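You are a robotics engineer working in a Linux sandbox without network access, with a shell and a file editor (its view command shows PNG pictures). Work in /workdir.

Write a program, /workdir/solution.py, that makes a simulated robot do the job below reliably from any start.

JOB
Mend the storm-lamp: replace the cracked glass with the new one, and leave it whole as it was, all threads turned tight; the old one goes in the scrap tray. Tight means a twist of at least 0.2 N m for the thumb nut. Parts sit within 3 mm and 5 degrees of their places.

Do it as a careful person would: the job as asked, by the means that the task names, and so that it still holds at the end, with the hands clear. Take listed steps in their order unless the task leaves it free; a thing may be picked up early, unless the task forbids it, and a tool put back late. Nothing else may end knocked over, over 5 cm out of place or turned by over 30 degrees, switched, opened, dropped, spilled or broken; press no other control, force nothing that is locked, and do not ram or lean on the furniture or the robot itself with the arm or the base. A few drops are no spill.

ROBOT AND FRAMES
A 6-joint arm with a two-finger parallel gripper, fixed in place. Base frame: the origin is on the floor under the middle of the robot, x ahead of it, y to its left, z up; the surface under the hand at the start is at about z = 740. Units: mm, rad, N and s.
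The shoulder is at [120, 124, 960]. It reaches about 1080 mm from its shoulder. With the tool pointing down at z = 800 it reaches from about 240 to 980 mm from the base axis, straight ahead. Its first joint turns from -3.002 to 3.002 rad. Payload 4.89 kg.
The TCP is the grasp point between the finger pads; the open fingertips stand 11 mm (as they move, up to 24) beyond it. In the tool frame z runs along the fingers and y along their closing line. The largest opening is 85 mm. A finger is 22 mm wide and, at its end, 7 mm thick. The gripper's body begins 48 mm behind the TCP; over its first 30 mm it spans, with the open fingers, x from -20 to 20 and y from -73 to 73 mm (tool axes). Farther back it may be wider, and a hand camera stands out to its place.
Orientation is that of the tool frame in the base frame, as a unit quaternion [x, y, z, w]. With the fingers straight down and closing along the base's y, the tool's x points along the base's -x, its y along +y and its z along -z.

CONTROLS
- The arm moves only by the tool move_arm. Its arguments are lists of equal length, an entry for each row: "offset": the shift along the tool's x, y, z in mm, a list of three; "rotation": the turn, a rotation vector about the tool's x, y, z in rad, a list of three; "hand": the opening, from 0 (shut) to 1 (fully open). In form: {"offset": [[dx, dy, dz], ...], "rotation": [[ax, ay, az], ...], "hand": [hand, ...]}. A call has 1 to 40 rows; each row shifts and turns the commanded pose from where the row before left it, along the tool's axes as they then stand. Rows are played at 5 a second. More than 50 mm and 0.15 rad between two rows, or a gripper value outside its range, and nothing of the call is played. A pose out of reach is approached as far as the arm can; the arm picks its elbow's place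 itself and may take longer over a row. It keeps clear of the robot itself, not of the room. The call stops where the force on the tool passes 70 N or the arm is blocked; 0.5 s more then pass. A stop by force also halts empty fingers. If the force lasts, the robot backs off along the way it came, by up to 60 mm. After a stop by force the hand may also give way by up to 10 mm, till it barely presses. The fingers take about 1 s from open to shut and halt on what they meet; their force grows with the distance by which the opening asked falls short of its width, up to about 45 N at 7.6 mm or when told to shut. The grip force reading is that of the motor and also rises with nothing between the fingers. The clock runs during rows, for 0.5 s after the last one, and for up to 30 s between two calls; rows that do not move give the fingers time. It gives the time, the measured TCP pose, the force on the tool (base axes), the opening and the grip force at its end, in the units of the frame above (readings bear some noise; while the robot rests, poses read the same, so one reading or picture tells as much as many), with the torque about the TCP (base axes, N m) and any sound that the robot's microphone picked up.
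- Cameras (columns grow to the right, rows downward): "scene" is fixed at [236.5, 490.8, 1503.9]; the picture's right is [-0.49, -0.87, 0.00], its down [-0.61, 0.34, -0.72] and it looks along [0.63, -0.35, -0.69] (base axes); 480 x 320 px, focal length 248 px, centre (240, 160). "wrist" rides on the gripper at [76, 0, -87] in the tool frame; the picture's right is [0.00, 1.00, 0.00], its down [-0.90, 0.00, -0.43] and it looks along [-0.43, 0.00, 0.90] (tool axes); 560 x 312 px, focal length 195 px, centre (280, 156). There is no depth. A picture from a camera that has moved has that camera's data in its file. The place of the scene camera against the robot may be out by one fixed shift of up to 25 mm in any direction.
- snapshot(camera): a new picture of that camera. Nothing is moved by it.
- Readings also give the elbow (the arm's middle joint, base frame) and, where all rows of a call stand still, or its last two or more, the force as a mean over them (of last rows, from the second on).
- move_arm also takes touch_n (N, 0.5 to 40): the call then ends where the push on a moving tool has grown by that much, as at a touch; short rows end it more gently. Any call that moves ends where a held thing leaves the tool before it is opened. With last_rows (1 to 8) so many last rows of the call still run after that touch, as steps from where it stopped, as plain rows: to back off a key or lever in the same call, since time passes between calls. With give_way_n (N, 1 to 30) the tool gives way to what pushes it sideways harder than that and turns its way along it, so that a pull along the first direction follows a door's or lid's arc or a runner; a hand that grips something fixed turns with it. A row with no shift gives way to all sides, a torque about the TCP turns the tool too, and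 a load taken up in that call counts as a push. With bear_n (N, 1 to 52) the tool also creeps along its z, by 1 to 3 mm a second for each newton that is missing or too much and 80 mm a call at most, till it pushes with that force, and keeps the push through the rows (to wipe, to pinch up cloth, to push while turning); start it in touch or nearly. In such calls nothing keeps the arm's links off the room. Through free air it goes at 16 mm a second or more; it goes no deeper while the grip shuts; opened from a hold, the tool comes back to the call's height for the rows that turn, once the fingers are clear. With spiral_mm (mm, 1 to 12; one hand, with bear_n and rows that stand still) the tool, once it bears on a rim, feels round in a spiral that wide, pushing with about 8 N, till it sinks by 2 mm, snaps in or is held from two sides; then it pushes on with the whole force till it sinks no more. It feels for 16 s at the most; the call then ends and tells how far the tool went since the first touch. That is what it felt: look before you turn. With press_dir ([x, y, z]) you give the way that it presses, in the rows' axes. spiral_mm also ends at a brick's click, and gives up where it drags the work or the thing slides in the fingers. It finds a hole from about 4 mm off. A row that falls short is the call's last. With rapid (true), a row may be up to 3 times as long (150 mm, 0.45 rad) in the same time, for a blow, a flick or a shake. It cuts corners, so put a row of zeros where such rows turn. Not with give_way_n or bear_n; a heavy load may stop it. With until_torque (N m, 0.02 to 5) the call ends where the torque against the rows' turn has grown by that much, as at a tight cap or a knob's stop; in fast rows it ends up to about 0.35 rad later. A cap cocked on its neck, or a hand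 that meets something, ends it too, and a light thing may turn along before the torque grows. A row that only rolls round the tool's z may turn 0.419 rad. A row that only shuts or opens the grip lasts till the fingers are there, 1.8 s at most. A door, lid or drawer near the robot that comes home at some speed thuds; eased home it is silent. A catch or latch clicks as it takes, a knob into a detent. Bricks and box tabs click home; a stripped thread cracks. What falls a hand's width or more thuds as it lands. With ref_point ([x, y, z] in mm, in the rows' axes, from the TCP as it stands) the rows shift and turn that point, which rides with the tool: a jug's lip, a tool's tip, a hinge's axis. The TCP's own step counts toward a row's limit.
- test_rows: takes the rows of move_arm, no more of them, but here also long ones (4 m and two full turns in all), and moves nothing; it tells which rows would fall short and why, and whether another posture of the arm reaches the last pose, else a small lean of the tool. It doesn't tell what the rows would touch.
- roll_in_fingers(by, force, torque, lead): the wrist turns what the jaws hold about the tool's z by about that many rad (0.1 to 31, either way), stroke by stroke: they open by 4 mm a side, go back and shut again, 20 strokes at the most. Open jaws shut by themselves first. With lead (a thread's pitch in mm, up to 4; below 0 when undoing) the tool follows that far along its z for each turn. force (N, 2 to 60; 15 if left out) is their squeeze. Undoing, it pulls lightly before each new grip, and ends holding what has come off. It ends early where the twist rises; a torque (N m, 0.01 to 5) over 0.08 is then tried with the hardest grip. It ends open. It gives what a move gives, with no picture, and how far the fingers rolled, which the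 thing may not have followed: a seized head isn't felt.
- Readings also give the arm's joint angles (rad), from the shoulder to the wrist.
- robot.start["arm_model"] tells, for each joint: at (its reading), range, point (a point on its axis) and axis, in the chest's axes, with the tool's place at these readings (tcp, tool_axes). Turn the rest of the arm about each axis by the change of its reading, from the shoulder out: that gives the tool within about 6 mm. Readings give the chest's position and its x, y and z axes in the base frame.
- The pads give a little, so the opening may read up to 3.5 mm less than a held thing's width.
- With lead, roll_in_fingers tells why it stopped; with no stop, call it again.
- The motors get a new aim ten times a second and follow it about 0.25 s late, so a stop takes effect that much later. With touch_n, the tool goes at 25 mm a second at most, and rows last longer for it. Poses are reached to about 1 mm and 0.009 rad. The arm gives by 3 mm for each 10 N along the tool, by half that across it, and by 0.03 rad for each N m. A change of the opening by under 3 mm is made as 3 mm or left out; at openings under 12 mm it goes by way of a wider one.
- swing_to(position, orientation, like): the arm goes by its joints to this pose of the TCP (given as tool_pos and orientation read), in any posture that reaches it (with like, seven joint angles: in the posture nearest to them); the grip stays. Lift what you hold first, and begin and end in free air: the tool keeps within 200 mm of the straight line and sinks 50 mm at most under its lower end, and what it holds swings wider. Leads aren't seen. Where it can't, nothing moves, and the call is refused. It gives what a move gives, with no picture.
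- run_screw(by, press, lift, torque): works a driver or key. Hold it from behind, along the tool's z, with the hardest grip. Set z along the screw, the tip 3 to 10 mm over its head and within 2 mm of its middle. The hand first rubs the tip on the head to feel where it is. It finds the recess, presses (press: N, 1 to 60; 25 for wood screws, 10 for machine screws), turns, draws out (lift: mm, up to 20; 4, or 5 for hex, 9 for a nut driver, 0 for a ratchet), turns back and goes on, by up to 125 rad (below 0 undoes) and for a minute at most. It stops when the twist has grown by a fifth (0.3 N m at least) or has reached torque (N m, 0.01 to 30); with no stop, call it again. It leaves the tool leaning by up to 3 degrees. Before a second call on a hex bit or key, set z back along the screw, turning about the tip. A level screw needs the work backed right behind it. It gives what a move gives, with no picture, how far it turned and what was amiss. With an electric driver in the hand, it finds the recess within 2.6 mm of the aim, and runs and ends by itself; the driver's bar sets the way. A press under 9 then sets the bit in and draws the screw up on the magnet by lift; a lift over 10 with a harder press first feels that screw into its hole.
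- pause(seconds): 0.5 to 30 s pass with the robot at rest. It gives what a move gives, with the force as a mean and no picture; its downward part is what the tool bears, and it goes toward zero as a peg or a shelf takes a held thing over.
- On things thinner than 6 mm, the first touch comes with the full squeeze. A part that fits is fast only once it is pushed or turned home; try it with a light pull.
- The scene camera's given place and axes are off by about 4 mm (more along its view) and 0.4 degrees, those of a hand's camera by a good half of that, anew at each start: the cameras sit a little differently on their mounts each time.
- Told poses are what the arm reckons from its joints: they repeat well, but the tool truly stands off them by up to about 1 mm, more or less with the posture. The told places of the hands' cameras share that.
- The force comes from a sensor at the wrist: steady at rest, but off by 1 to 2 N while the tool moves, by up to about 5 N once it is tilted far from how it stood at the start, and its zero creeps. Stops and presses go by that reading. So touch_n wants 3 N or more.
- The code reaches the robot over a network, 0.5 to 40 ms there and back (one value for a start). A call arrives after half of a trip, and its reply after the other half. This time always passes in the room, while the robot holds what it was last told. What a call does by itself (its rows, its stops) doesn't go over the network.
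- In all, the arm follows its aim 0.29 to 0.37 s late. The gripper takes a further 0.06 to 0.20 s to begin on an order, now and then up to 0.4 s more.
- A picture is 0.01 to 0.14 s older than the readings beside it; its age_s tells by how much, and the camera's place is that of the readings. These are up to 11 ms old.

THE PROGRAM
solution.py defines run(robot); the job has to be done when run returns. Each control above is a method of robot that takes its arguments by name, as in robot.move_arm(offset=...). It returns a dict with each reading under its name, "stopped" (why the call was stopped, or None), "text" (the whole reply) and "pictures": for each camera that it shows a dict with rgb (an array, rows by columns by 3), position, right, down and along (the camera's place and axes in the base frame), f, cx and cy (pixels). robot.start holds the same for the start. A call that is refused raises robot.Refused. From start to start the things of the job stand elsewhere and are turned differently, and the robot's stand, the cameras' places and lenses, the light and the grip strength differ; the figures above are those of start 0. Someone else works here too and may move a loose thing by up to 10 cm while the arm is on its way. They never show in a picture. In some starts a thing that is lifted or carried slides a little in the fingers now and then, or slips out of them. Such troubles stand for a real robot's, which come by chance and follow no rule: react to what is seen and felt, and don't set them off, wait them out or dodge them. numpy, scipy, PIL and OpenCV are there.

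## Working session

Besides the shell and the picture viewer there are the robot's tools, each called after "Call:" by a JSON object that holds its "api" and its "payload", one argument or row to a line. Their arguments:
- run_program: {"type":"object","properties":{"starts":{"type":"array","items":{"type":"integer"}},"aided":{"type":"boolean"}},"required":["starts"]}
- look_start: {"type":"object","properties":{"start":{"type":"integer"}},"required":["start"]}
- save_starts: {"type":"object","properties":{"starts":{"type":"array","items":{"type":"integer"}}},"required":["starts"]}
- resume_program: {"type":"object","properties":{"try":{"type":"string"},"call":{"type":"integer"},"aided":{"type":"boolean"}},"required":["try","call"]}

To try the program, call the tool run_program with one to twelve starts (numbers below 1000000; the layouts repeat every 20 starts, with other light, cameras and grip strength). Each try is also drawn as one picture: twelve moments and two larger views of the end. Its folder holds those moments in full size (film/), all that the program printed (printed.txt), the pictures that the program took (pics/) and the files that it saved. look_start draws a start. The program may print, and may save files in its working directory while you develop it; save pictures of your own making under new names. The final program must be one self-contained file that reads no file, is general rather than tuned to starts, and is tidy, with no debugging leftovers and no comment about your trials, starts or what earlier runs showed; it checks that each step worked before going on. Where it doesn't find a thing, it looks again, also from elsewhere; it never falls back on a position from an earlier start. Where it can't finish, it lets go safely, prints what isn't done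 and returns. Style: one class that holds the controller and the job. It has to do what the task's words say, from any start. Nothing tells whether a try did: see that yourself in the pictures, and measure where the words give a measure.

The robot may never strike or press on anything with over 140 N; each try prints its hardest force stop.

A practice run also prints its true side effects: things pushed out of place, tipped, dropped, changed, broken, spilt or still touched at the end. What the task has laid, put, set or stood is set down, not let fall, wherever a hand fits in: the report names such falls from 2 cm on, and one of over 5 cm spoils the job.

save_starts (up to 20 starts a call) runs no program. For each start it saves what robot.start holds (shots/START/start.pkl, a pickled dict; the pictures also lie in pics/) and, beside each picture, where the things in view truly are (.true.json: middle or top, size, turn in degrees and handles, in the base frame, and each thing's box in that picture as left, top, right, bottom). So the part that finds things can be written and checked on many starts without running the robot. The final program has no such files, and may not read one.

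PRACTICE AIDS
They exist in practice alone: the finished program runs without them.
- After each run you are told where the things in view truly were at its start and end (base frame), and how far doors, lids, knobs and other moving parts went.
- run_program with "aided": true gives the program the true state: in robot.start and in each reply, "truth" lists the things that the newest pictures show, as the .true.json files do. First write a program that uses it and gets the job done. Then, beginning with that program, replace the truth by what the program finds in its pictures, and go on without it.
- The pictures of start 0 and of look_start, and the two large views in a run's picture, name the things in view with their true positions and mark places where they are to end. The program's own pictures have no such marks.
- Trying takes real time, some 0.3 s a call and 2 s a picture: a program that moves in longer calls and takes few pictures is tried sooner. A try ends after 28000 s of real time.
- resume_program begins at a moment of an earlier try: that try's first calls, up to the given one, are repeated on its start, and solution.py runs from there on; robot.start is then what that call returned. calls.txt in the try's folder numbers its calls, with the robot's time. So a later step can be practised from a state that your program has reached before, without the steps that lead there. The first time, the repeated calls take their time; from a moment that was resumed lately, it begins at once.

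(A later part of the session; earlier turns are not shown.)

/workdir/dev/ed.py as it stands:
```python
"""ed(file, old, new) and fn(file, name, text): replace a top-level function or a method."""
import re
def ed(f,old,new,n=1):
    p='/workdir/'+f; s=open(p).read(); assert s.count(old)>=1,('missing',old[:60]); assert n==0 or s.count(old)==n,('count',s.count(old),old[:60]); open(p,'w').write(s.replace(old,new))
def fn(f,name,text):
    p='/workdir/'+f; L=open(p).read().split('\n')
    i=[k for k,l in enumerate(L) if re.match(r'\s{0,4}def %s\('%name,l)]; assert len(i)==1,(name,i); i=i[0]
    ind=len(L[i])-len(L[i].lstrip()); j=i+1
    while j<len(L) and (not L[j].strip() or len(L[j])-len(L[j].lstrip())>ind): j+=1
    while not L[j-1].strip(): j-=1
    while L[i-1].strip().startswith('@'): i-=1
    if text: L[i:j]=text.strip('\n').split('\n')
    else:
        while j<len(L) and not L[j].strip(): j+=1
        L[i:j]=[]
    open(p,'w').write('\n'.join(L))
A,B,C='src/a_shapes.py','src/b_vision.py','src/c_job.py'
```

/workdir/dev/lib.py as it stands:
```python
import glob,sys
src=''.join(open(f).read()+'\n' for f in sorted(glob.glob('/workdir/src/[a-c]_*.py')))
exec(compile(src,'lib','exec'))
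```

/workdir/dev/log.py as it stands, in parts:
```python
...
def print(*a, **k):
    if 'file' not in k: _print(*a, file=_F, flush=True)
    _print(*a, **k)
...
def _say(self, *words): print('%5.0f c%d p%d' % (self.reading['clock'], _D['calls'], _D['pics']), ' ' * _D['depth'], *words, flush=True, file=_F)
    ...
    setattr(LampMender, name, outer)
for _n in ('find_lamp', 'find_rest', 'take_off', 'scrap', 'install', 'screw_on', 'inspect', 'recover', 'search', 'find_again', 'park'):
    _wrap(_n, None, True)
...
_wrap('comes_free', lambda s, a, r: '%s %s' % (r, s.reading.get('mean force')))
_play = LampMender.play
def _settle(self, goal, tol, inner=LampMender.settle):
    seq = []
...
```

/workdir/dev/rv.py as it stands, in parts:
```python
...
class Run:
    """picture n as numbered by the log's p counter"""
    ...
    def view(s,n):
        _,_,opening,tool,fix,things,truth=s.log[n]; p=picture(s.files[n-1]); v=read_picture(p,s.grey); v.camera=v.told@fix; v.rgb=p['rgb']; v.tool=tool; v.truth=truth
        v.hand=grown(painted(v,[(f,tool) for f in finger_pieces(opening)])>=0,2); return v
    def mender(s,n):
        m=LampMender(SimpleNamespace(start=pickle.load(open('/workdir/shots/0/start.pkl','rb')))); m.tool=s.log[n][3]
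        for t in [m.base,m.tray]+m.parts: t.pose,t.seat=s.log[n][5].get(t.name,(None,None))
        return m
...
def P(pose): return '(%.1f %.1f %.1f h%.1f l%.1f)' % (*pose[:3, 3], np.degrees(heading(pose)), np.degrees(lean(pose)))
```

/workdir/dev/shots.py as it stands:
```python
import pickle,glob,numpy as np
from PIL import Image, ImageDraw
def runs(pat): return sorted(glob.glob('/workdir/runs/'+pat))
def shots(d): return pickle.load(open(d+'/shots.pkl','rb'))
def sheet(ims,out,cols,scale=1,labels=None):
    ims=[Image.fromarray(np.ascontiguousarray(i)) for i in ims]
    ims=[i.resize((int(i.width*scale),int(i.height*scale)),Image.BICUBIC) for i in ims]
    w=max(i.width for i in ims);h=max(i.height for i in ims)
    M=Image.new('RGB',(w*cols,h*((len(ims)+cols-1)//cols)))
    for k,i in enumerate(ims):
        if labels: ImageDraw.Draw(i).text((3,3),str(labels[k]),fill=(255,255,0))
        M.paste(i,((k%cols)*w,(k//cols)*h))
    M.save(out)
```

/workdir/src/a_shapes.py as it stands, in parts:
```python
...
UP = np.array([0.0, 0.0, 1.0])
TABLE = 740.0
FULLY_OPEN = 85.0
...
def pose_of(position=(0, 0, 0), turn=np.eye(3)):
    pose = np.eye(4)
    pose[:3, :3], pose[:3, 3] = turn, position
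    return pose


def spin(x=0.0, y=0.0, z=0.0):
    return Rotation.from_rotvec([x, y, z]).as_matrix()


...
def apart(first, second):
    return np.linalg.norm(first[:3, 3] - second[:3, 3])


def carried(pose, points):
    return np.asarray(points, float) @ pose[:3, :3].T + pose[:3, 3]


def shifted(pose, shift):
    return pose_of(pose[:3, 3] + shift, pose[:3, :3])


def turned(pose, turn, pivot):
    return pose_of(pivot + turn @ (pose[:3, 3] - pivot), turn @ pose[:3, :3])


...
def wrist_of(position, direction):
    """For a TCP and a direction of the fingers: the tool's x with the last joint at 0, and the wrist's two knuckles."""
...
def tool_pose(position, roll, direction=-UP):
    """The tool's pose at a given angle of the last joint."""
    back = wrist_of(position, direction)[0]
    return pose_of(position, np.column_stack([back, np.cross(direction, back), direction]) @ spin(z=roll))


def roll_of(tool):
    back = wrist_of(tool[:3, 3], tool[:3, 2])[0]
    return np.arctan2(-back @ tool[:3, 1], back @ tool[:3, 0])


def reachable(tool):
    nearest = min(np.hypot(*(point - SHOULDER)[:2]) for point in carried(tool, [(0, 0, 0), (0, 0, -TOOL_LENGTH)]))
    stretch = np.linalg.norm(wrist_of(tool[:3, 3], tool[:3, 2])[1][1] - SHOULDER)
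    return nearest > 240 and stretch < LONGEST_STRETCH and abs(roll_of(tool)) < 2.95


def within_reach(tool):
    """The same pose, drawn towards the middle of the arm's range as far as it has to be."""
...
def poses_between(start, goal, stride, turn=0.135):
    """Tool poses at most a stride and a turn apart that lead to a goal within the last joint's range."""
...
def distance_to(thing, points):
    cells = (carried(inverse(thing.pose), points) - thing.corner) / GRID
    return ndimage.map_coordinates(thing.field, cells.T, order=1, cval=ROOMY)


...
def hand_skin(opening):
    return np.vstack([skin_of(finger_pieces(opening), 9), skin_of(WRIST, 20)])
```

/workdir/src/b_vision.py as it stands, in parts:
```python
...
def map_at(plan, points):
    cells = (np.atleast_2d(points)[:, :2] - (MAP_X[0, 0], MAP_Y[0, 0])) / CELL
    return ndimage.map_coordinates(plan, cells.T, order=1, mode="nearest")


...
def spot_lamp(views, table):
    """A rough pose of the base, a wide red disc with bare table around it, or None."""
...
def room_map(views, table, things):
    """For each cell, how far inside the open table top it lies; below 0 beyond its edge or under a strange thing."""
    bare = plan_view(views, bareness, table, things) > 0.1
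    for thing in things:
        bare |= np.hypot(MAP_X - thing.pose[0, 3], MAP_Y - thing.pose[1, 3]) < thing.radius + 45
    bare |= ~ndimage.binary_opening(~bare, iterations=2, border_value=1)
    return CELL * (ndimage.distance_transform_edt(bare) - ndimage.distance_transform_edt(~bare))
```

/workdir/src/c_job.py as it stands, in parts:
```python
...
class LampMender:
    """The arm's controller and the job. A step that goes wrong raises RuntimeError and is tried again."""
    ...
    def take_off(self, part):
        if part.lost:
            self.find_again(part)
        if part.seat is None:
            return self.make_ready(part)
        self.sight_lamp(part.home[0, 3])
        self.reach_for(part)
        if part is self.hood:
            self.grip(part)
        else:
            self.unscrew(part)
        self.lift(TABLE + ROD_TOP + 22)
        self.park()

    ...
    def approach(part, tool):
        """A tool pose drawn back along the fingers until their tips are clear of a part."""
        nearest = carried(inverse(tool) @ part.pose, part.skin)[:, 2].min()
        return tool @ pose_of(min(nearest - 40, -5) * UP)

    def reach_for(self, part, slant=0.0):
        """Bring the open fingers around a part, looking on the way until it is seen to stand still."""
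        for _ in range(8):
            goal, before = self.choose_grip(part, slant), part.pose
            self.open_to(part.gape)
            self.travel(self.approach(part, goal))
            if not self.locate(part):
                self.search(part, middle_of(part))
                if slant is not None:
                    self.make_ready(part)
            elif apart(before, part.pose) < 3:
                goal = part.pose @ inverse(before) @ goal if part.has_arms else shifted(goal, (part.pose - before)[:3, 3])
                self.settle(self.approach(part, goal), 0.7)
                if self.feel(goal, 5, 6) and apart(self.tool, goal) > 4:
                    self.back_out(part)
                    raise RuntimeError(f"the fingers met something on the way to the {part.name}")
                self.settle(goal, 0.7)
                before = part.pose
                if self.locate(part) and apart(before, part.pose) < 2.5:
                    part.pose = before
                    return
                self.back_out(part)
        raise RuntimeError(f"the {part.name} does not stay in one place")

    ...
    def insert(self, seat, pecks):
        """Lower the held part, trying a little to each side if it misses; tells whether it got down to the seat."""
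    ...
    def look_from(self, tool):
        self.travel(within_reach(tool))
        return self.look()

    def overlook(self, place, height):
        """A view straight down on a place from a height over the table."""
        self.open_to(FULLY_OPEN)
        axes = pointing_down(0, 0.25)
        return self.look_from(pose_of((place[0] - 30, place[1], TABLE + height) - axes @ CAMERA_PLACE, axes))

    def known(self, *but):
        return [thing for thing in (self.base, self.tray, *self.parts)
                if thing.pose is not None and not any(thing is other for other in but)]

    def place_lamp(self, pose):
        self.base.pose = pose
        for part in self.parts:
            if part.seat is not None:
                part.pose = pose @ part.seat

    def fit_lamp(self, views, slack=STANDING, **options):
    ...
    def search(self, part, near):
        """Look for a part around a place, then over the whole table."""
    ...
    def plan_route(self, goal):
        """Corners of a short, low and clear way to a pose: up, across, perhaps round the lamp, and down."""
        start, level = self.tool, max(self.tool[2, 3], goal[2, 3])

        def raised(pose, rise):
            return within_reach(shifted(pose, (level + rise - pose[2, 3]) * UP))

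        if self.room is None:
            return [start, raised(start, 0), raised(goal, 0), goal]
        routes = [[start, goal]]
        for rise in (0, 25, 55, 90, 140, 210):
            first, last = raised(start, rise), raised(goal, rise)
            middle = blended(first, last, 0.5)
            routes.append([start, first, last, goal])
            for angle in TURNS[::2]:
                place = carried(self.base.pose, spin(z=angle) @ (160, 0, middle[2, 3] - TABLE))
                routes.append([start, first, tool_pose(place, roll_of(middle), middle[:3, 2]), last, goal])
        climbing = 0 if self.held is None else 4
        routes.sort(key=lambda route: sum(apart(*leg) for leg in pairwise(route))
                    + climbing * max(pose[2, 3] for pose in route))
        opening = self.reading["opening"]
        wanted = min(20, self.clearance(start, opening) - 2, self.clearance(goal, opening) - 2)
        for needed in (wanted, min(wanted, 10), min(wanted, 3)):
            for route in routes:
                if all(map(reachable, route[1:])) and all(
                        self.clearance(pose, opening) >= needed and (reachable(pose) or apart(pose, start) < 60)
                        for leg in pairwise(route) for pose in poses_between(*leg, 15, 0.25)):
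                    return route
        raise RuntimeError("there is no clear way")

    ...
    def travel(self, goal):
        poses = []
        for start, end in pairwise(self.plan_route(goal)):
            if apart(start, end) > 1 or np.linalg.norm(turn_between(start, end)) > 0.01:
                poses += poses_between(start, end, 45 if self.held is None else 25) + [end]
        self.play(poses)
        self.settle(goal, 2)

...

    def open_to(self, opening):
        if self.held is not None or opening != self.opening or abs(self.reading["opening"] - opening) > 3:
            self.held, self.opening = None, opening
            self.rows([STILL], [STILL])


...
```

```bash
cd /workdir && cat > /tmp/a.py <<'E'
exec(open('/workdir/dev/rv.py').read())
r=Run('014_start6')
ims=[]
for n in range(15,23):
    e=r.log[n]; print(n,P(e[3]),round(roll_of(e[3]),2),e[2],[(t['name'],t.get('centre',t.get('top')),t['yaw']) for t in e[6] if 'base' in t['name']])
    ims.append(r.view(n).rgb)
im=np.vstack([np.hstack(ims[2:4]),np.hstack(ims[4:6]),np.hstack(ims[6:8])])
Image.fromarray(im).save('/tmp/o.png')
E
python /tmp/a.py
```

```text
15 (649.4 350.6 941.7 h90.0 l179.7) 1.91 38.5 [('storm-lamp base', [650.0, 410.0, 818.0], -90.0)]
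16 (649.9 350.6 911.7 h90.1 l179.6) 1.91 38.5 [('storm-lamp base', [650.0, 410.0, 818.0], -90.0)]
17 (585.1 274.0 797.1 h-89.8 l179.8) -1.32 26.8 [('storm-lamp base', [650.0, 410.0, 818.0], -90.0)]
18 (586.3 276.3 793.2 h-135.0 l177.6) -0.52 26.8 [('storm-lamp base', [650.0, 410.0, 818.0], -90.0)]
19 (586.9 277.0 799.1 h-134.8 l177.6) -0.52 38.0 [('storm-lamp base', [650.0, 410.0, 818.0], -90.0)]
20 (650.6 470.3 954.5 h162.5 l179.8) 0.8 85.2 [('storm-lamp base', [662.0, 434.0, 818.0], -115.0)]
21 (651.3 470.1 954.6 h-17.8 l179.9) -2.34 85.2 [('storm-lamp base', [662.0, 434.0, 818.0], -115.0)]
22 (671.4 410.6 1087.4 h179.9 l165.9) 0.37 85.2 [('storm-lamp base', [662.0, 434.0, 818.0], -115.0)]
```

View /tmp/o.png

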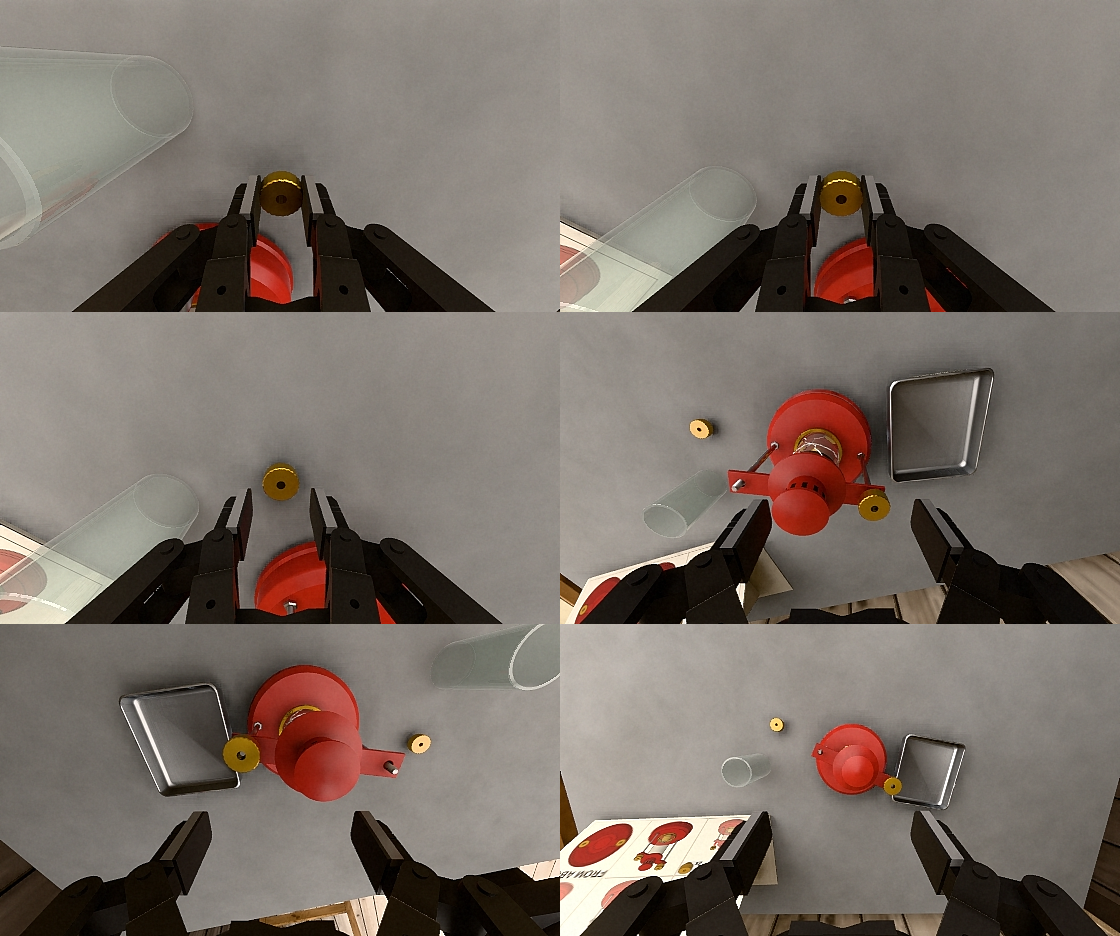

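```bash
cd /workdir && cat > /tmp/a.py <<'E'
exec(open('/workdir/dev/rv.py').read())
r=Run('014_start6')
m=r.mender(19)
views=[r.view(n) for n in (2,3,4,9)]
m.room=room_map(views,TABLE,m.known())
m.reading={'opening':85.2}
goal=r.log[20][3]
route=m.plan_route(goal)
for p in route: print(P(p), round(roll_of(p),2))
for leg in pairwise(route):
    for p in poses_between(*leg,15,0.25):
        pts=carried(p,hand_skin(85))
        print(P(p),[round(float(distance_to(t,pts).min()),1) for t in m.known()])
print([t.name for t in m.known()])
E
python /tmp/a.py; ls runs/014_start6/pics | head -60 | tr '\n' ' '
```

```text
(586.9 277.0 799.1 h-134.8 l177.6) -0.52
(650.6 470.3 954.5 h162.5 l179.8) 0.8
(590.4 287.7 807.7 h-138.2 l177.7) [32.0, 32.0, 32.0, 5.1, 26.2, 32.0, 32.0]
(594.0 298.5 816.4 h-141.5 l177.8) [26.9, 32.0, 32.0, 13.4, 17.6, 32.0, 32.0]
(597.5 309.2 825.0 h-144.9 l178.0) [17.3, 32.0, 32.0, 22.2, 9.2, 32.0, 32.0]
(601.1 320.0 833.6 h-148.3 l178.1) [11.8, 32.0, 30.7, 31.0, 14.3, 32.0, 32.0]
(604.6 330.7 842.3 h-151.7 l178.2) [11.1, 32.0, 26.9, 32.0, 20.6, 32.0, 32.0]
(608.1 341.4 850.9 h-155.1 l178.3) [18.5, 32.0, 19.0, 32.0, 11.3, 32.0, 32.0]
(611.7 352.2 859.5 h-158.6 l178.5) [22.7, 32.0, 11.6, 32.0, 5.5, 32.0, 32.0]
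(615.2 362.9 868.2 h-162.0 l178.6) [17.5, 32.0, 9.3, 32.0, 2.4, 32.0, 32.0]
(618.8 373.6 876.8 h-165.5 l178.7) [11.1, 32.0, 4.1, 32.0, -0.1, 32.0, 23.8]
(622.3 384.4 885.4 h-169.0 l178.8) [4.0, 32.0, 2.8, 32.0, -0.5, 32.0, 19.4]
(625.8 395.1 894.1 h-172.5 l179.0) [2.8, 32.0, 6.0, 32.0, -0.1, 32.0, 18.0]
(629.4 405.9 902.7 h-176.0 l179.1) [6.0, 32.0, 13.1, 32.0, 7.3, 32.0, 6.2]
(632.9 416.6 911.3 h-179.6 l179.2) [5.2, 32.0, 20.9, 32.0, 14.6, 32.0, -2.0]
(636.4 427.3 920.0 h176.9 l179.3) [12.8, 32.0, 29.6, 32.0, 4.7, 32.0, 6.8]
(640.0 438.1 928.6 h173.3 l179.5) [21.5, 32.0, 32.0, 32.0, -0.7, 32.0, 15.5]
(643.5 448.8 937.2 h169.7 l179.6) [30.2, 32.0, 32.0, 32.0, 3.7, 32.0, 24.2]
(647.1 459.6 945.9 h166.1 l179.7) [32.0, 32.0, 32.0, 32.0, 11.4, 32.0, 32.0]
(650.6 470.3 954.5 h162.5 l179.8) [32.0, 32.0, 32.0, 32.0, 21.0, 32.0, 32.0]
['base', 'scrap tray', 'cracked glass', 'new glass', 'hood', 'first nut', 'second nut']
000_scene.json 000_scene.png 000_wrist.json 000_wrist.png 001_scene.json 001_scene.png 003_wrist.json 003_wrist.png 006_wrist.json 006_wrist.png 008_wrist.json 008_wrist.png 010_wrist.json 010_wrist.png 013_wrist.json 013_wrist.png 015_wrist.json 015_wrist.png 018_wrist.json 018_wrist.png 020_wrist.json 020_wrist.png 023_wrist.json 023_wrist.png 025_wrist.json 025_wrist.png 028_wrist.json 028_wrist.png 030_wrist.json 030_wrist.png 033_wrist.json 033_wrist.png 037_wrist.json 037_wrist.png 040_wrist.json 040_wrist.png 088_wrist.json 088_wrist.png 090_wrist.json 090_wrist.png 096_wrist.json 096_wrist.png 099_wrist.json 099_wrist.png 102_wrist.json 102_wrist.png 104_wrist.json 104_wrist.png 106_wrist.json 106_wrist.png 109_wrist.json 109_wrist.png 111_wrist.json 111_wrist.png 113_wrist.json 113_wrist.png 116_wrist.json 116_wrist.png 118_wrist.json 118_wrist.png 
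```

```bash
cd /workdir && cat > dev/summ.py <<'E'
import sys,re,glob
for d in sorted(sum([glob.glob('/workdir/runs/'+a) for a in sys.argv[1:]],[]),key=lambda d:(d.split('/')[-1][:3],int(d.split('start')[-1].split('_')[0]))):
    L=open(d+'/log.txt').read().split('\n'); out=[]; feels=0; T=[]; tw=[]; cur=''
    ql=[];qs=[];qo=[];routes=[]
    for l in L:
        m=re.search(r'> (install|screw_on|take_off|scrap|inspect) ?(.*)',l)
        if m:
            cur=m.group(2) or m.group(1)
            if T: tw.append('/'.join(T[-3:])); T=[]
        if 'settle 0.4' in l: feels+=1
        if ' insert ' in l: out.append('%s:%d%s'%(cur,feels,'' if 'True' in l else '!')); feels=0
        m=re.search(r'turn_nut.* by 0.05 z([\d.]+).* T(\S+)',l)
        if m: T.append(m.group(2))
        q=re.search(r'\[([\d., ]+)\]$',l.strip())
        if q:
            v=[float(x) for x in q.group(1).split(',') if x.strip()]
            if 'fit_lamp' in l: ql.append(v[-1])
            if ' sits ' in l: qs.append(v[-1])
            if ' locate ' in l and len(v)==1: qo.append(v[-1])
        m=re.search(r'route .* min (\S+)',l)
        if m: routes.append(float(m.group(1)))
    print(d.split('/')[-1],L[-2][:16],'pecks',' '.join(out),'T',tw,'minq lamp',sorted(ql)[:2],'sits',sorted(qs)[:2],'loc',sorted(qo)[:2],'route',sorted(routes)[:2])
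    for l in L:
        if l.startswith(('Setback','Not done','   !!')): print('     ',l[:170])
E
python dev/summ.py '014*'
```

```text
014_start0   813 c455 p85   pecks new glass:7! new glass:1 hood:1 first nut:1 second nut:1 T ['0.27/0.37/0.33', '0.21/0.31/0.36'] minq lamp [0.75, 0.76] sits [0.68, 0.74] loc [0.6, 0.68] route []
      Setback (fit the new glass): the new glass has slid in the fingers.
014_start1   739 c402 p83   pecks new glass:1 hood:1 first nut:1 second nut:1 T ['0.22/0.34/0.36', '0.31/0.34/0.39'] minq lamp [0.76, 0.79] sits [0.66, 0.79] loc [0.6, 0.61] route []
014_start2   773 c445 p79   pecks new glass:1 hood:7! hood:1 first nut:3 second nut:2 T ['0.19/0.29/0.31', '0.22/0.31/0.36'] minq lamp [0.78, 0.79] sits [0.57, 0.71] loc [0.58, 0.59] route []
014_start3   717 c375 p74   pecks new glass:1 hood:1 first nut:1 second nut:1 T ['0.25/0.3/0.39', '0.26/0.26/0.37'] minq lamp [0.79, 0.81] sits [0.63, 0.71] loc [0.66, 0.76] route []
014_start5   715 c387 p81   pecks new glass:1 hood:1 first nut:3 second nut:1 T ['0.28/0.35/0.39', '0.3/0.35'] minq lamp [0.75, 0.78] sits [0.7, 0.78] loc [0.2, 0.55] route []
014_start6   404 c205 p73   pecks  T [] minq lamp [0.07, 0.46] sits [] loc [0.98] route []
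      Setback (take off the second nut): the lamp is not clearly in sight.
      Setback (take off the second nut): the fingers met something on the way to the second nut.
      Setback (take off the second nut): the lamp is not clearly in sight.
      Setback (take off the second nut): the lamp is not clearly in sight.
      Setback (take off the second nut): the fingers met something on the way to the second nut.
      Setback (take off the second nut): the lamp is not clearly in sight.
      Not done: take off the second nut; take off the hood; put the cracked glass in the scrap tray; fit the new glass; fit the hood; screw the first nut tight; screw the secon
014_start7   793 c436 p94   pecks new glass:1 hood:1 first nut:1 second nut:1 T ['0.31/0.37/0.42', '0.36/0.37/0.46'] minq lamp [0.75, 0.77] sits [0.6, 0.78] loc [0.59, 0.62] route []
         !! [] 362.3 [549.6, 108.7, 880.9] stopped in row 7: the held thing left the tool; th
      Setback (fit the new glass): the new glass has slipped out of the fingers.
         !! [] 454.1 [474.1, 127.6, 868.5] stopped in row 5: the held thing left the tool; th
      Setback (fit the hood): the hood has slipped out of the fingers.
014_start8   716 c391 p76   pecks new glass:2 hood:1 first nut:1 second nut:1 T ['0.27/0.34/0.42', '0.27/0.38/0.38'] minq lamp [0.7, 0.8] sits [0.64, 0.81] loc [0.65, 0.66] route []
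014_start9   708 c399 p76   pecks new glass:1 hood:1 first nut:3 second nut:1 T ['0.34/0.34/0.42', '0.37/0.3/0.4'] minq lamp [0.76, 0.77] sits [0.71, 0.75] loc [0.58, 0.73] route []
014_start10   709 c381 p74   pecks new glass:1 hood:1 first nut:1 second nut:1 T ['0.29/0.3/0.39', '0.24/0.32/0.41'] minq lamp [0.76, 0.8] sits [0.59, 0.66] loc [0.66, 0.76] route []
```

```bash
cd /workdir && grep -n -B12 -A14 "Setback" runs/014_start7/log.txt | cut -c1-200 | head -80
```

```text
90-  329 c171 p38   check_grasp False (1.1 0.7 -82.1 h-0.3 l0.4) err[-0.2  1.   0.2] y-117.0 t0 [0.63, 0.45, 0.35, 0.45, 0.28, 0.41, 0.33, 0.36, 0.38, 0.53]
91-  332 c172 p38   feel False (566.3 460.8 752.5 h63.0 l0.3) F[-0.1, -0.5, -1.0] 
92-  334 c173 p38   feel True (566.1 460.6 744.1 h63.0 l0.2) F[0.3, -0.7, 0.2] 
93-  340 c177 p39   find_tray (560.0 455.0 740.0 h85.9 l0.0) err[-1. -2.  0.] y-96.0 t0 
94-  340 c177 p39  > install new glass
95-  348 c181 p41   fit_lamp n2 (649.8 259.8 740.0 h89.7 l0.0) err[-0.2 -0.2  0. ] y-90.0 t0 [0.9, 0.89]
96-  348 c181 p41   choose_grip new glass 0.0 (598.8 -38.9 822.0 h-129.9 l180.0) roll -1.19 in part (-0.0 0.0 82.0 h90.0 l180.0) 
97-  351 c183 p42   locate new glass True (599.0 -38.5 740.0 h145.8 l0.0) err[-0.   0.5 -0. ] y11.0 t0 [0.72]
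98-  356 c185 p42   feel False (599.2 -38.5 822.0 h-129.9 l179.7) F[-0.4, -0.7, 0.0] 
99-  356 c186 p43   locate new glass True (599.0 -38.6 740.0 h148.4 l0.0) err[-0.   0.4 -0. ] y11.0 t0 [0.72]
100-  358 c187 p43   grip new glass o55.9 g42.8 F[0.0, -0.7, 0.5] 
101-   !! [] 362.3 [549.6, 108.7, 880.9] stopped in row 7: the held thing left the tool; th
102:Setback (fit the new glass): the new glass has slipped out of the fingers.
103-  362 c190 p43  > recover
104-  366 c192 p43  > install new glass
105-  366 c192 p43   > find_again new glass
106-  366 c192 p43    > search new glass
107-  377 c198 p46     examine new glass True at [591.1  34.  790. ] (573.5 49.1 740.0 h135.0 l0.0) err[0.5 0.1 0. ] y12.0 t0 [0.26, 0.26, 0.26, 0.27, 0.7, 0.7, 0.7, 0.71, 0.7, 0.7]
108-  387 c202 p48   fit_lamp n2 (649.6 259.9 740.0 h89.9 l0.0) err[-0.4 -0.1  0. ] y-90.0 t0 [0.93, 0.92]
109-  387 c202 p48   choose_grip new glass 0.0 (573.5 49.1 822.0 h157.5 l180.0) roll 0.23 in part (0.0 -0.0 82.0 h22.5 l180.0) 
110-  389 c204 p49   locate new glass True (573.6 48.7 740.0 h137.6 l0.0) err[ 0.6 -0.3 -0. ] y12.0 t0 [0.72]
111-  393 c206 p49   feel False (574.1 48.5 822.0 h157.6 l179.7) F[-0.1, -0.5, -0.5] 
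112-  393 c207 p50   locate new glass True (573.7 49.1 740.0 h137.9 l0.0) err[ 0.7  0.1 -0. ] y12.0 t0 [0.71]
113-  395 c208 p50   grip new glass o55.5 g43.0 F[-0.2, -0.2, 0.1] 
114-  401 c212 p51   check_grasp False (-1.6 -0.4 -82.3 h160.0 l0.3) err[0.5 0.1 0.6] y94.0 t0 [0.72, 0.35, 0.31, 0.73, 0.33, 0.24, 0.35, 0.44, 0.32, 0.71]
115-  404 c214 p52   fit_lamp n1 (649.7 260.3 740.0 h89.9 l0.0) err[-0.3  0.3  0. ] y-90.0 t0 [0.95, 0.9]
116-  409 c217 p52   feel False (650.1 259.7 792.2 h-134.9 l0.2) F[0.1, -0.2, -1.4] 
--
119-  416 c222 p52   insert True 
120-  428 c228 p54   fit_lamp n2 (649.4 259.9 740.0 h89.9 l0.0) err[-0.6 -0.1  0. ] y-90.0 t0 [0.88, 0.87]
121-  428 c228 p54   sits new glass True (-0.2 -0.2 40.2 h-0.0 l0.0) err[-0.6 -0.1  0. ] y95.0 t0 [0.6]
122-  428 c228 p54  > install hood
123-  434 c231 p56   fit_lamp n2 (649.6 260.0 740.0 h90.0 l0.0) err[-0.4 -0.   0. ] y-90.0 t0 [0.88, 0.89]
124-  434 c231 p56   choose_grip hood 0.0 (455.1 40.2 781.0 h-157.1 l180.0) roll -0.64 in part (0.0 0.0 41.0 h-180.0 l180.0) 
125-  441 c234 p57   locate hood True (455.4 40.1 740.0 h22.8 l0.0) err[0.4 0.1 0.5] y-157.0 t0 [0.94]
126-  445 c238 p57   settle 0.7 [ 0.6 -0.8 -0.3]/3 [ 0.7  0.5 -0.5]/6 [-0.2  0.6  0.7]/6 [-0.2 -0.7 -0.4]/5 [-0.1  0.4 -0.3]/5
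127-  448 c239 p57   feel False (456.0 39.8 780.8 h-156.9 l179.8) F[-0.2, -0.3, -0.1] 
128-  448 c240 p58   locate hood True (455.3 40.1 740.0 h22.8 l0.0) err[0.3 0.1 0.5] y-157.0 t0 [0.96]
129-  450 c241 p58   grip hood o43.7 g43.2 F[-0.1, -0.9, -0.3] 
130-   !! [] 454.1 [474.1, 127.6, 868.5] stopped in row 5: the held thing left the tool; th
131:Setback (fit the hood): the hood has slipped out of the fingers.
132-  454 c244 p58  > recover
133-  458 c246 p58  > install hood
134-  458 c246 p58   > find_again hood
135-  458 c246 p58    > search hood
136-  469 c253 p61     examine hood True at [468.2  62.2 765.5] (471.1 60.1 740.0 h29.5 l0.0) err[0.1 0.1 0.5] y-150.0 t0 [0.86, 0.86, 0.93, 0.93, 0.86, 0.86, 0.94, 0.94, 0.93, 0.93]
137-  480 c257 p63   fit_lamp n2 (649.6 259.7 740.0 h89.8 l0.0) err[-0.4 -0.3  0. ] y-90.0 t0 [0.88, 0.87]
138-  480 c257 p63   choose_grip hood 0.0 (471.1 60.1 781.0 h-150.5 l180.0) roll -0.70 in part (-0.0 -0.0 41.0 h180.0 l180.0) 
139-  486 c260 p64   locate hood True (471.2 60.1 740.0 h29.5 l0.0) err[0.2 0.1 0.5] y-150.0 t0 [0.93]
140-  489 c262 p64   feel False (471.7 59.7 781.6 h-150.5 l179.6) F[-0.3, -1.0, -0.2] 
141-  489 c263 p65   locate hood True (471.1 60.2 740.0 h29.5 l0.0) err[0.1 0.2 0.5] y-150.0 t0 [0.96]
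142-  492 c264 p65   grip hood o43.7 g44.2 F[-0.1, -1.3, 0.1] 
143-  497 c268 p66   check_grasp True (0.1 -0.1 -42.0 h-0.3 l0.5) err[ 0.5 -0.2 -0.6] y-90.0 t0 [1.0, 0.99, 1.0, 1.0, 1.0, 1.0, 1.0, 1.0, 1.0, 0.8]
144-  500 c270 p67   fit_lamp n1 (649.6 259.3 740.0 h89.8 l0.0) err[-0.4 -0.7  0. ] y-90.0 t0 [0.99, 0.99]
145-  502 c271 p67   feel False (650.7 259.6 894.2 h89.7 l0.5) F[0.1, -0.8, -1.4] 
```

```bash
cd /workdir && awk '/> install new glass/{f=1} /> install hood/{f=0} f' runs/014_start0/log.txt | cut -c1-190; echo; awk '/> install hood/{f=1} /> screw_on first/{f=0} f' runs/014_start2/log.txt | cut -c1-190
```

```text
  339 c172 p39  > install new glass
  347 c176 p41   fit_lamp n2 (649.6 209.2 740.0 h90.0 l0.0) err[-0.4 -0.8  0. ] y-90.0 t0 [0.92, 0.92]
  347 c176 p41   choose_grip new glass 0.0 (667.5 -60.3 822.0 h-120.2 l180.0) roll -1.36 in part (-0.0 -0.0 82.0 h-135.0 l180.0) 
  351 c178 p42   locate new glass True (667.1 -60.6 740.0 h13.0 l0.0) err[-0.9 -0.6 -0. ] y-167.0 t0 [0.75]
  354 c179 p42   feel False (667.5 -60.7 821.7 h-119.7 l179.8) F[0.1, -0.4, 0.5] 
  354 c180 p43   locate new glass True (666.9 -60.3 740.0 h12.8 l0.0) err[-1.1 -0.3 -0. ] y-167.0 t0 [0.69]
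  356 c181 p43   grip new glass o55.2 g43.4 F[0.2, -0.3, 0.5] 
  362 c185 p44   check_grasp False (0.4 0.6 -81.8 h-47.3 l0.2) err[-0.7 -0.4  0.2] y180.0 t0 [0.79, 0.78, 0.32, 0.37, 0.52, 0.24, 0.5, 0.52, 0.24, 0.77]
  365 c187 p45   fit_lamp n1 (650.0 209.5 740.0 h90.0 l0.0) err[ 0.  -0.5  0. ] y-90.0 t0 [0.85, 0.79]
  370 c189 p45   feel False (649.4 208.8 793.4 h0.3 l0.1) F[-0.3, -0.5, 0.3] 
  374 c193 p45   settle 0.4 [-0.3 -0.3  2.4]/5 [-0.4 -0.2  2.3]/4 [ 0.2 -0.3  2.2]/6 [-0.3  0.1  2.1]/6 [0.1 0.2 2. ]/4
  375 c194 p45   feel True (649.6 209.5 792.9 h0.3 l0.2) F[0.1, 0.0, 1.2] 
  379 c198 p45   settle 0.4 [-0.7 -0.7  1.9]/6 [ 0.1 -0.6  2. ]/10 [-0.2  0.   2.1]/6 [-0.6 -0.2  1.9]/8 [-0.5  0.1  1.9]/8
  380 c199 p45   feel True (650.7 210.7 793.3 h-0.1 l0.0) F[-3.2, -0.5, 2.3] 
  385 c203 p45   settle 0.4 [1.4 0.7 2.3]/2 [0.9 0.2 2.1]/9 [0.5 0.4 1.8]/12 [1.2 0.4 2.2]/4 [-0.  -0.3  1.6]/6
  386 c204 p45   feel True (649.5 209.5 792.8 h0.1 l0.1) F[0.5, -0.3, 1.6] 
  389 c207 p45   settle 0.4 [0.9 0.1 1.8]/2 [-1.1  0.2 -0.4]/6 [-0.8  0.1 -0.7]/9 [ 0.2  0.  -0. ]/4
  391 c208 p45   feel True (648.5 209.3 785.1 h0.1 l0.3) F[0.0, -0.1, 0.8] 
  397 c213 p45   settle 0.4 [-0.1  0.8  0.2]/5 [-0.2  0.6 -0.4]/7 [-0.4  0.1 -0.1]/4 [-0.3  0.5  0.4]/1 [-0.5  0.3  0.3]/2
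  399 c214 p45   feel True (648.8 209.0 785.1 h0.2 l0.2) F[-2.2, 2.6, 1.3] 
  406 c220 p45   settle 0.4 [-1.2  0.3  0.4]/7 [-1.1  0.8  0.2]/7 [-0.4  0.5  0.3]/10 [-0.6  0.4 -0.2]/5 [-0.3  0.1 -0. ]/9
  408 c221 p45   feel True (649.2 208.9 784.7 h0.2 l0.6) F[-0.4, 0.5, 0.2] 
  414 c226 p45   settle 0.4 [-0.7 -0.7 -0.1]/11 [-0.6  0.1  0.4]/8 [-0.6  0.1  0.4]/8 [-0.9  0.4 -0.2]/6 [-0.6  0.4 -0.1]/8
  416 c227 p45   feel True (649.3 209.4 785.0 h-0.3 l0.4) F[-2.6, 0.6, 0.6] 
  418 c229 p45   insert False 
  423 c233 p46   check_grasp True (1.7 -0.5 -87.3 h-45.2 l0.2) err[-0.1 -0.4 -0.5] y176.0 t1 [0.84, 0.32, 0.33, 0.84, 0.55, 0.39, 0.51, 0.48, 0.25, 0.41]
Setback (fit the new glass): the new glass has slid in the fingers.
  423 c233 p46  > recover
  425 c234 p46   > park
  426 c236 p47    check_grasp False (1.5 -0.5 -87.3 h-45.2 l0.2) err[-0.  -0.5 -0.4] y174.0 t0 [0.86, 0.35, 0.86, 0.87, 0.55, 0.29, 0.49, 0.48, 0.28, 0.86]
  428 c237 p47    feel False (480.3 179.6 748.2 h-0.1 l0.1) F[0.2, 0.0, -0.6] 
  430 c238 p47    feel True (479.9 179.9 739.5 h-0.1 l0.1) F[0.1, 0.1, 0.2] 
  434 c241 p48    locate new glass True (479.8 179.6 740.0 h-1.9 l0.0) err[-0.2 -0.4 -0. ] y174.0 t0 [0.74]
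  434 c241 p48  > install new glass
  443 c245 p50   fit_lamp n2 (649.6 209.1 740.0 h90.2 l0.0) err[-0.4 -0.9  0. ] y-90.0 t0 [0.89, 0.89]
  443 c245 p50   choose_grip new glass 0.0 (479.8 179.6 822.0 h-114.4 l180.0) roll -1.04 in part (0.0 0.0 82.0 h-112.5 l180.0) 
  446 c247 p51   locate new glass True (480.1 179.4 740.0 h-2.9 l0.0) err[ 0.1 -0.6 -0. ] y174.0 t0 [0.71]
  450 c249 p51   feel False (480.2 179.8 822.5 h-114.6 l179.8) F[0.2, -0.2, 0.7] 
  450 c250 p52   locate new glass True (479.8 179.4 740.0 h0.9 l0.0) err[-0.2 -0.6 -0. ] y174.0 t0 [0.71]
  452 c251 p52   grip new glass o55.7 g43.9 F[0.0, 0.1, 1.1] 
  457 c255 p53   check_grasp False (-0.1 0.1 -82.6 h-68.3 l0.2) err[ 0.3 -0.3 -0.1] y154.0 t0 [0.82, 0.83, 0.34, 0.51, 0.55, 0.24, 0.45, 0.52, 0.25, 0.84]
  459 c257 p54   fit_lamp n1 (649.9 209.5 740.0 h90.2 l0.0) err[-0.1 -0.5  0. ] y-90.0 t0 [0.91, 0.77]
  463 c258 p54   feel False (650.5 208.7 792.6 h-22.5 l0.3) F[-0.5, -0.1, -0.3] 
  467 c262 p54   settle 0.4 [ 0.5 -0.4  1.6]/5 [ 0.3 -0.3  0.3]/5 [-0.4 -0.1 -0.2]/6 [-0.4 -0.1 -0.1]/6 [-0.4 -0.1 -0.1]/6
  470 c263 p54   feel True (650.2 209.9 779.8 h-22.1 l0.1) F[0.5, 0.0, 0.7] 
  470 c263 p54   insert True 
  483 c269 p56   fit_lamp n2 (649.5 209.3 740.0 h90.2 l0.0) err[-0.5 -0.7  0. ] y-90.0 t0 [0.86, 0.86]
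  483 c269 p56   sits new glass True (0.4 -0.9 39.4 h0.0 l0.0) err[-0.5 -0.7  0. ] y154.0 t0 [0.68]

  377 c199 p46  > install hood
  383 c202 p48   fit_lamp n2 (600.2 209.9 740.0 h89.9 l0.0) err[ 0.2 -0.1  0. ] y-90.0 t0 [0.93, 0.93]
  383 c202 p48   choose_grip hood 0.0 (505.4 415.8 781.0 h-22.9 l180.0) roll -2.21 in part (-0.0 0.0 41.0 h-180.0 l180.0) 
  388 c205 p49   locate hood True (505.3 416.0 740.0 h157.2 l0.0) err[ 0.3 -0.   0.5] y-23.0 t0 [0.95]
  390 c206 p49   feel False (505.5 416.1 781.3 h-22.7 l180.0) F[-1.0, 0.2, 1.1] 
  390 c207 p50   locate hood True (505.3 416.1 740.0 h157.1 l0.0) err[0.3 0.1 0.5] y-23.0 t0 [0.95]
  393 c208 p50   grip hood o43.5 g39.7 F[-1.0, 0.0, 1.0] 
  398 c212 p51   check_grasp False (0.8 0.0 -41.4 h-0.0 l0.0) err[-0.1  0.7  0.1] y-90.0 t0 [1.0, 1.0, 1.0, 1.0, 1.0, 1.0, 1.0, 1.0, 1.0, 0.92]
  401 c214 p52   fit_lamp n1 (600.2 209.1 740.0 h89.9 l0.0) err[ 0.2 -0.9  0. ] y-90.0 t0 [1.0, 1.0]
  404 c216 p52   feel False (600.2 210.0 894.3 h89.9 l0.2) F[-0.8, 0.3, 0.0] 
  405 c217 p52   settle 0.4 [0.2 0.1 2.3]/3 [ 0.2  0.3 -0. ]/3
  407 c218 p52   feel True (600.3 209.8 888.7 h89.9 l0.2) F[-0.4, 0.2, 0.4] 
  412 c223 p52   settle 0.4 [-0.4 -0.7  0.2]/3 [-0.3 -0.7  0.2]/3 [ 0.4 -0.1 -0.2]/8 [-0.5  0.6  0.3]/3 [ 0.2 -0.1 -0.1]/3
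  414 c224 p52   feel True (601.1 210.2 888.9 h89.9 l0.2) F[-0.5, 0.4, 0.3] 
  417 c227 p52   settle 0.4 [ 1.1 -0.2  0.2]/3 [-0.3 -0.6 -0.3]/8 [0.2 0.2 0.1]/8
  419 c228 p52   feel True (600.2 211.2 889.1 h89.8 l0.4) F[0.2, 0.6, 0.5] 
  424 c233 p52   settle 0.4 [0.7 1.  0.1]/8 [-0.3 -0.3 -0.2]/7 [-0.3 -0.3 -0.4]/3 [0.1 0.6 0.2]/3 [0.1 0.6 0.2]/3
  426 c234 p52   feel True (599.4 210.1 888.7 h89.8 l0.0) F[-0.8, -0.1, 0.6] 
  431 c239 p52   settle 0.4 [-0.4  0.8  0.2]/3 [ 0.3  0.  -0. ]/11 [0.3 0.2 0.5]/3 [0.3 0.2 0.5]/3 [-0.2 -0.3 -0. ]/3
  433 c240 p52   feel True (599.5 209.3 889.0 h89.8 l0.0) F[-0.2, -0.4, 0.2] 
  436 c243 p52   settle 0.4 [-1.   0.1 -0.2]/3 [-0.6  0.6  0.3]/13 [ 0.1 -0.1 -0.1]/3
  438 c244 p52   feel True (601.0 209.1 889.0 h90.0 l0.2) F[-1.1, 0.2, 0.5] 
  443 c249 p52   settle 0.4 [-0.2 -0.9 -0. ]/3 [-0.2 -0.9 -0. ]/3 [-0.7  0.1 -0.2]/3 [ 0.3 -0.2  0.1]/10 [ 0.3 -0.3 -0.1]/10
  444 c250 p52   feel True (601.0 209.9 889.0 h90.3 l0.3) F[-0.1, 0.4, -0.3] 
  446 c251 p52   insert False 
  450 c255 p53   check_grasp False (0.7 -0.0 -41.4 h-5.3 l0.0) err[-0.2  0.8 -0.5] y-96.0 t0 [1.0, 1.0, 1.0, 1.0, 1.0, 1.0, 1.0, 1.0, 1.0, 0.96]
  453 c257 p54   fit_lamp n1 (600.1 209.3 740.0 h89.9 l0.0) err[ 0.1 -0.7  0. ] y-90.0 t0 [1.0, 1.0]
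  456 c259 p54   feel False (600.8 209.5 894.2 h90.2 l0.4) F[-0.7, -0.1, 0.3] 
  460 c263 p54   settle 0.4 [ 0.6 -0.1  2.2]/8 [-0.3  0.5  0.2]/6 [-0.3  0.4 -0.1]/9 [ 0.5 -0.4  0.3]/6 [-0.4  0.4 -0.2]/5
  465 c264 p54   feel True (599.6 209.9 873.1 h90.1 l0.2) F[-0.5, -0.1, 0.3] 
  465 c264 p54   insert True 
  477 c271 p56   fit_lamp n2 (599.9 209.9 740.0 h89.9 l0.0) err[-0.1 -0.1  0. ] y-90.0 t0 [0.94, 0.95]
  477 c271 p56   sits hood True (-0.7 0.3 132.9 h-0.0 l0.2) err[ 0.9  0.9 -0.5] y-90.0 t0 [0.93]
```

```bash
cd /workdir && cat > /tmp/e.py <<'E'
import sys; sys.path.insert(0,'dev')
from ed import *
fn(C,'clearance','''
    def gaps(self, tool, opening, ignored=None):
        """How far the hand at a pose keeps from each other thing; what it holds counts unless it is ignored."""
        points = hand_skin(round(opening))
        if self.held is not None and self.held is not ignored:
            points = np.vstack([points, carried(self.grasp, self.held.skin)])
        points = carried(tool, points)
        heights, knuckles = points[:, 2] - TABLE, wrist_of(tool[:3, 3], tool[:3, 2])[1]
        return np.array([heights.min() + 12, knuckles[:, 2].min() - TABLE - 75,
                         (map_at(self.room, points) + heights / 5)[heights < 300].min(initial=99),
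                         *[distance_to(thing, points).min() for thing in self.known(self.held, ignored)]])

    def clearance(self, tool, opening, ignored=None):
        return self.gaps(tool, opening, ignored).min()
''')
ed(C,'''        wanted = min(20, self.clearance(start, opening) - 2, self.clearance(goal, opening) - 2)
        for needed in (wanted, min(wanted, 10), min(wanted, 3)):
            for route in routes:
                if all(map(reachable, route[1:])) and all(
                        self.clearance(pose, opening) >= needed and (reachable(pose) or apart(pose, start) < 60)
                        for leg in pairwise(route) for pose in poses_between(*leg, 15, 0.25)):
                    return route
''','''        ends = [(end, self.gaps(end, opening) - 1.5) for end in (start, goal)]

        def clear(pose, needed):
            for end, gaps in ends:
                if np.linalg.norm((pose - end)[:2, 3]) < 40:
                    needed = np.minimum(needed, gaps)
            return (reachable(pose) or apart(pose, start) < 60) and (self.gaps(pose, opening) >= needed).all()

        for margin, route in product((20, 10, 4), routes):
            if all(map(reachable, route[1:])) and all(
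                    clear(pose, margin) for leg in pairwise(route) for pose in poses_between(*leg, 12, 0.2)):
                return route
''')
ed(C,'''    def open_to(self, opening):
''','''    def spread(self, opening):
        """Set the empty fingers to an opening, rising first if they need more room for it."""
        if self.room is not None and abs(self.reading["opening"] - opening) > 3:
            poses = [within_reach(shifted(self.tool, rise * UP)) for rise in range(0, 200, 20)]
            self.travel(next((pose for pose in poses if self.clearance(pose, opening) > 12), self.tool))
        self.open_to(opening)

    def open_to(self, opening):
''')
ed(C,'''        self.open_to(FULLY_OPEN)
        axes =''','''        self.spread(FULLY_OPEN)
        axes =''')
ed(C,'''            self.open_to(part.gape)
            self.travel(self.approach(part, goal))''','''            self.spread(part.gape)
            self.travel(self.approach(part, goal))''')
fn(C,'sight_lamp','''
    def views_of_lamp(self, place, height):
        self.spread(FULLY_OPEN)
        rolls = (0.8, -2.34) if roll_of(self.tool) > -0.8 else (-2.34, 0.8)
        return [self.look_from(tool_pose(carried(self.base.pose, (place, 0, height)), roll)) for roll in rolls]

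    def sight_lamp(self, place):
        """Measure the lamp from opposite sides of a place on the line through its rods."""
        for fair in (0.65, 0.55, 0.4):
            before = self.base.pose
            views = self.views_of_lamp(place, 245 if any(part.lost for part in self.parts) else 215)
            if self.fit_lamp(views) > fair and apart(before, self.base.pose) < 4:
                return views
            self.place_lamp(before)
            self.trace_lamp()
        raise RuntimeError("the lamp is not clearly in sight")

    def trace_lamp(self):
        """Find the lamp anew, for it may have been shifted and turned."""
        lamp = spot_lamp([self.overlook(self.base.pose[:3, 3], 450)], TABLE)
        if lamp is None:
            return
        lamp[:3, :3] = self.base.pose[:3, :3]
        self.place_lamp(lamp)
        views, results = self.views_of_lamp(0, 260), []
        for turn in np.arange(-7, 8) * 0.2:
            self.place_lamp(lamp @ pose_of(turn=spin(z=turn)))
            results.append((self.fit_lamp(views) - 0.01 * abs(turn), self.base.pose))
        self.place_lamp(max(results, key=lambda result: result[0])[1])
''')
ed('dev/log.py','''_play = LampMender.play
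''','''def _route(s, a, r):
    if s.room is None: return ''
    g = np.array([s.gaps(p, s.reading['opening']) for leg in pairwise(r) for p in poses_between(*leg, 6, 0.1)])
    names = ['table', 'knuckle', 'room'] + [t.name for t in s.known(s.held)]
    return 'n%d top %.0f min %.1f %s' % (len(r), max(p[2, 3] for p in r), g.min(), names[g.min(axis=0).argmin()])
def _plan(self, goal, inner=LampMender.plan_route):
    r = inner(self, goal); t = _route(self, 0, r)
    if t and float(t.split()[4]) < 12: _say(self, 'route', t)
    return r
LampMender.plan_route = _plan
_play = LampMender.play
''')
ed('dev/log.py',"'find_again', 'park'):","'find_again', 'park', 'trace_lamp'):")
E
python /tmp/e.py && python dev/build.py log && cat dev/build.py && cat > /tmp/a.py <<'E'
exec(open('/workdir/dev/rv.py').read())
r=Run('014_start6')
m=r.mender(19)
views=[r.view(n) for n in (2,3,4,9)]
m.room=room_map(views,TABLE,m.known())
m.reading={'opening':85.2}
goal=r.log[20][3]
t=time.time(); route=m.plan_route(goal); print(time.time()-t)
for p in route: print(P(p), round(roll_of(p),2))
print([m.clearance(shifted(m.tool,z*UP),85).round(1) for z in range(0,200,20)])
# re-finding with yaw
m=r.mender(23); views=[r.view(23),r.view(24)]
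lamp=spot_lamp([r.view(22)],TABLE); lamp[:3,:3]=r.mender(19).base.pose[:3,:3]
for turn in np.arange(-7,8)*0.2:
    m.place_lamp(lamp@pose_of(turn=spin(z=turn))); t=time.time(); q=m.fit_lamp(views); print(round(turn,1),round(q,2),P(m.base.pose),round(time.time()-t,2))
E
python /tmp/a.py
```

```text
1461 lines
import glob,sys
src='\n\n'.join(open(f).read().rstrip()+'\n' for f in sorted(glob.glob('/workdir/src/[a-c]_*.py')))
for extra in sys.argv[1:]: src+='\n\n'+open('/workdir/dev/'+extra+'.py').read()
open('/workdir/solution.py','w').write(src); compile(src,'s','exec'); print(len(src.splitlines()),'lines')
0.047987937927246094
(586.9 277.0 799.1 h-134.8 l177.6) -0.52
(586.9 277.0 954.5 h-134.8 l177.6) -0.52
(650.6 470.3 954.5 h162.5 l179.8) 0.8
(650.6 470.3 954.5 h162.5 l179.8) 0.8
[np.float64(-0.1), np.float64(15.5), np.float64(19.6), np.float64(19.6), np.float64(28.0), np.float64(32.0), np.float64(32.0), np.float64(32.0), np.float64(32.0), np.float64(32.0)]
-1.4 0.47 (661.2 434.3 740.0 h9.0 l0.0) 0.08
-1.2 0.47 (661.3 434.3 740.0 h9.3 l0.0) 0.08
-1.0 0.46 (661.7 434.2 740.0 h29.6 l0.0) 0.07
-0.8 0.49 (661.6 434.3 740.0 h43.8 l0.0) 0.07
-0.6 0.52 (661.6 434.4 740.0 h58.6 l0.0) 0.07
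-0.4 0.83 (661.5 434.2 740.0 h64.9 l0.0) 0.08
-0.2 0.49 (661.6 434.0 740.0 h82.4 l0.0) 0.07
0.0 0.48 (661.5 433.9 740.0 h86.3 l0.0) 0.07
0.2 0.46 (661.4 434.0 740.0 h104.6 l0.0) 0.07
0.4 0.47 (661.4 434.0 740.0 h114.5 l0.0) 0.07
0.6 0.47 (661.0 434.4 740.0 h130.9 l0.0) 0.07
0.8 0.46 (660.9 434.4 740.0 h138.6 l0.0) 0.07
1.0 0.41 (660.7 434.6 740.0 h150.9 l0.0) 0.08
1.2 0.39 (660.6 434.4 740.0 h157.1 l0.0) 0.07
1.4 0.4 (660.6 434.5 740.0 h171.1 l0.0) 0.07
```

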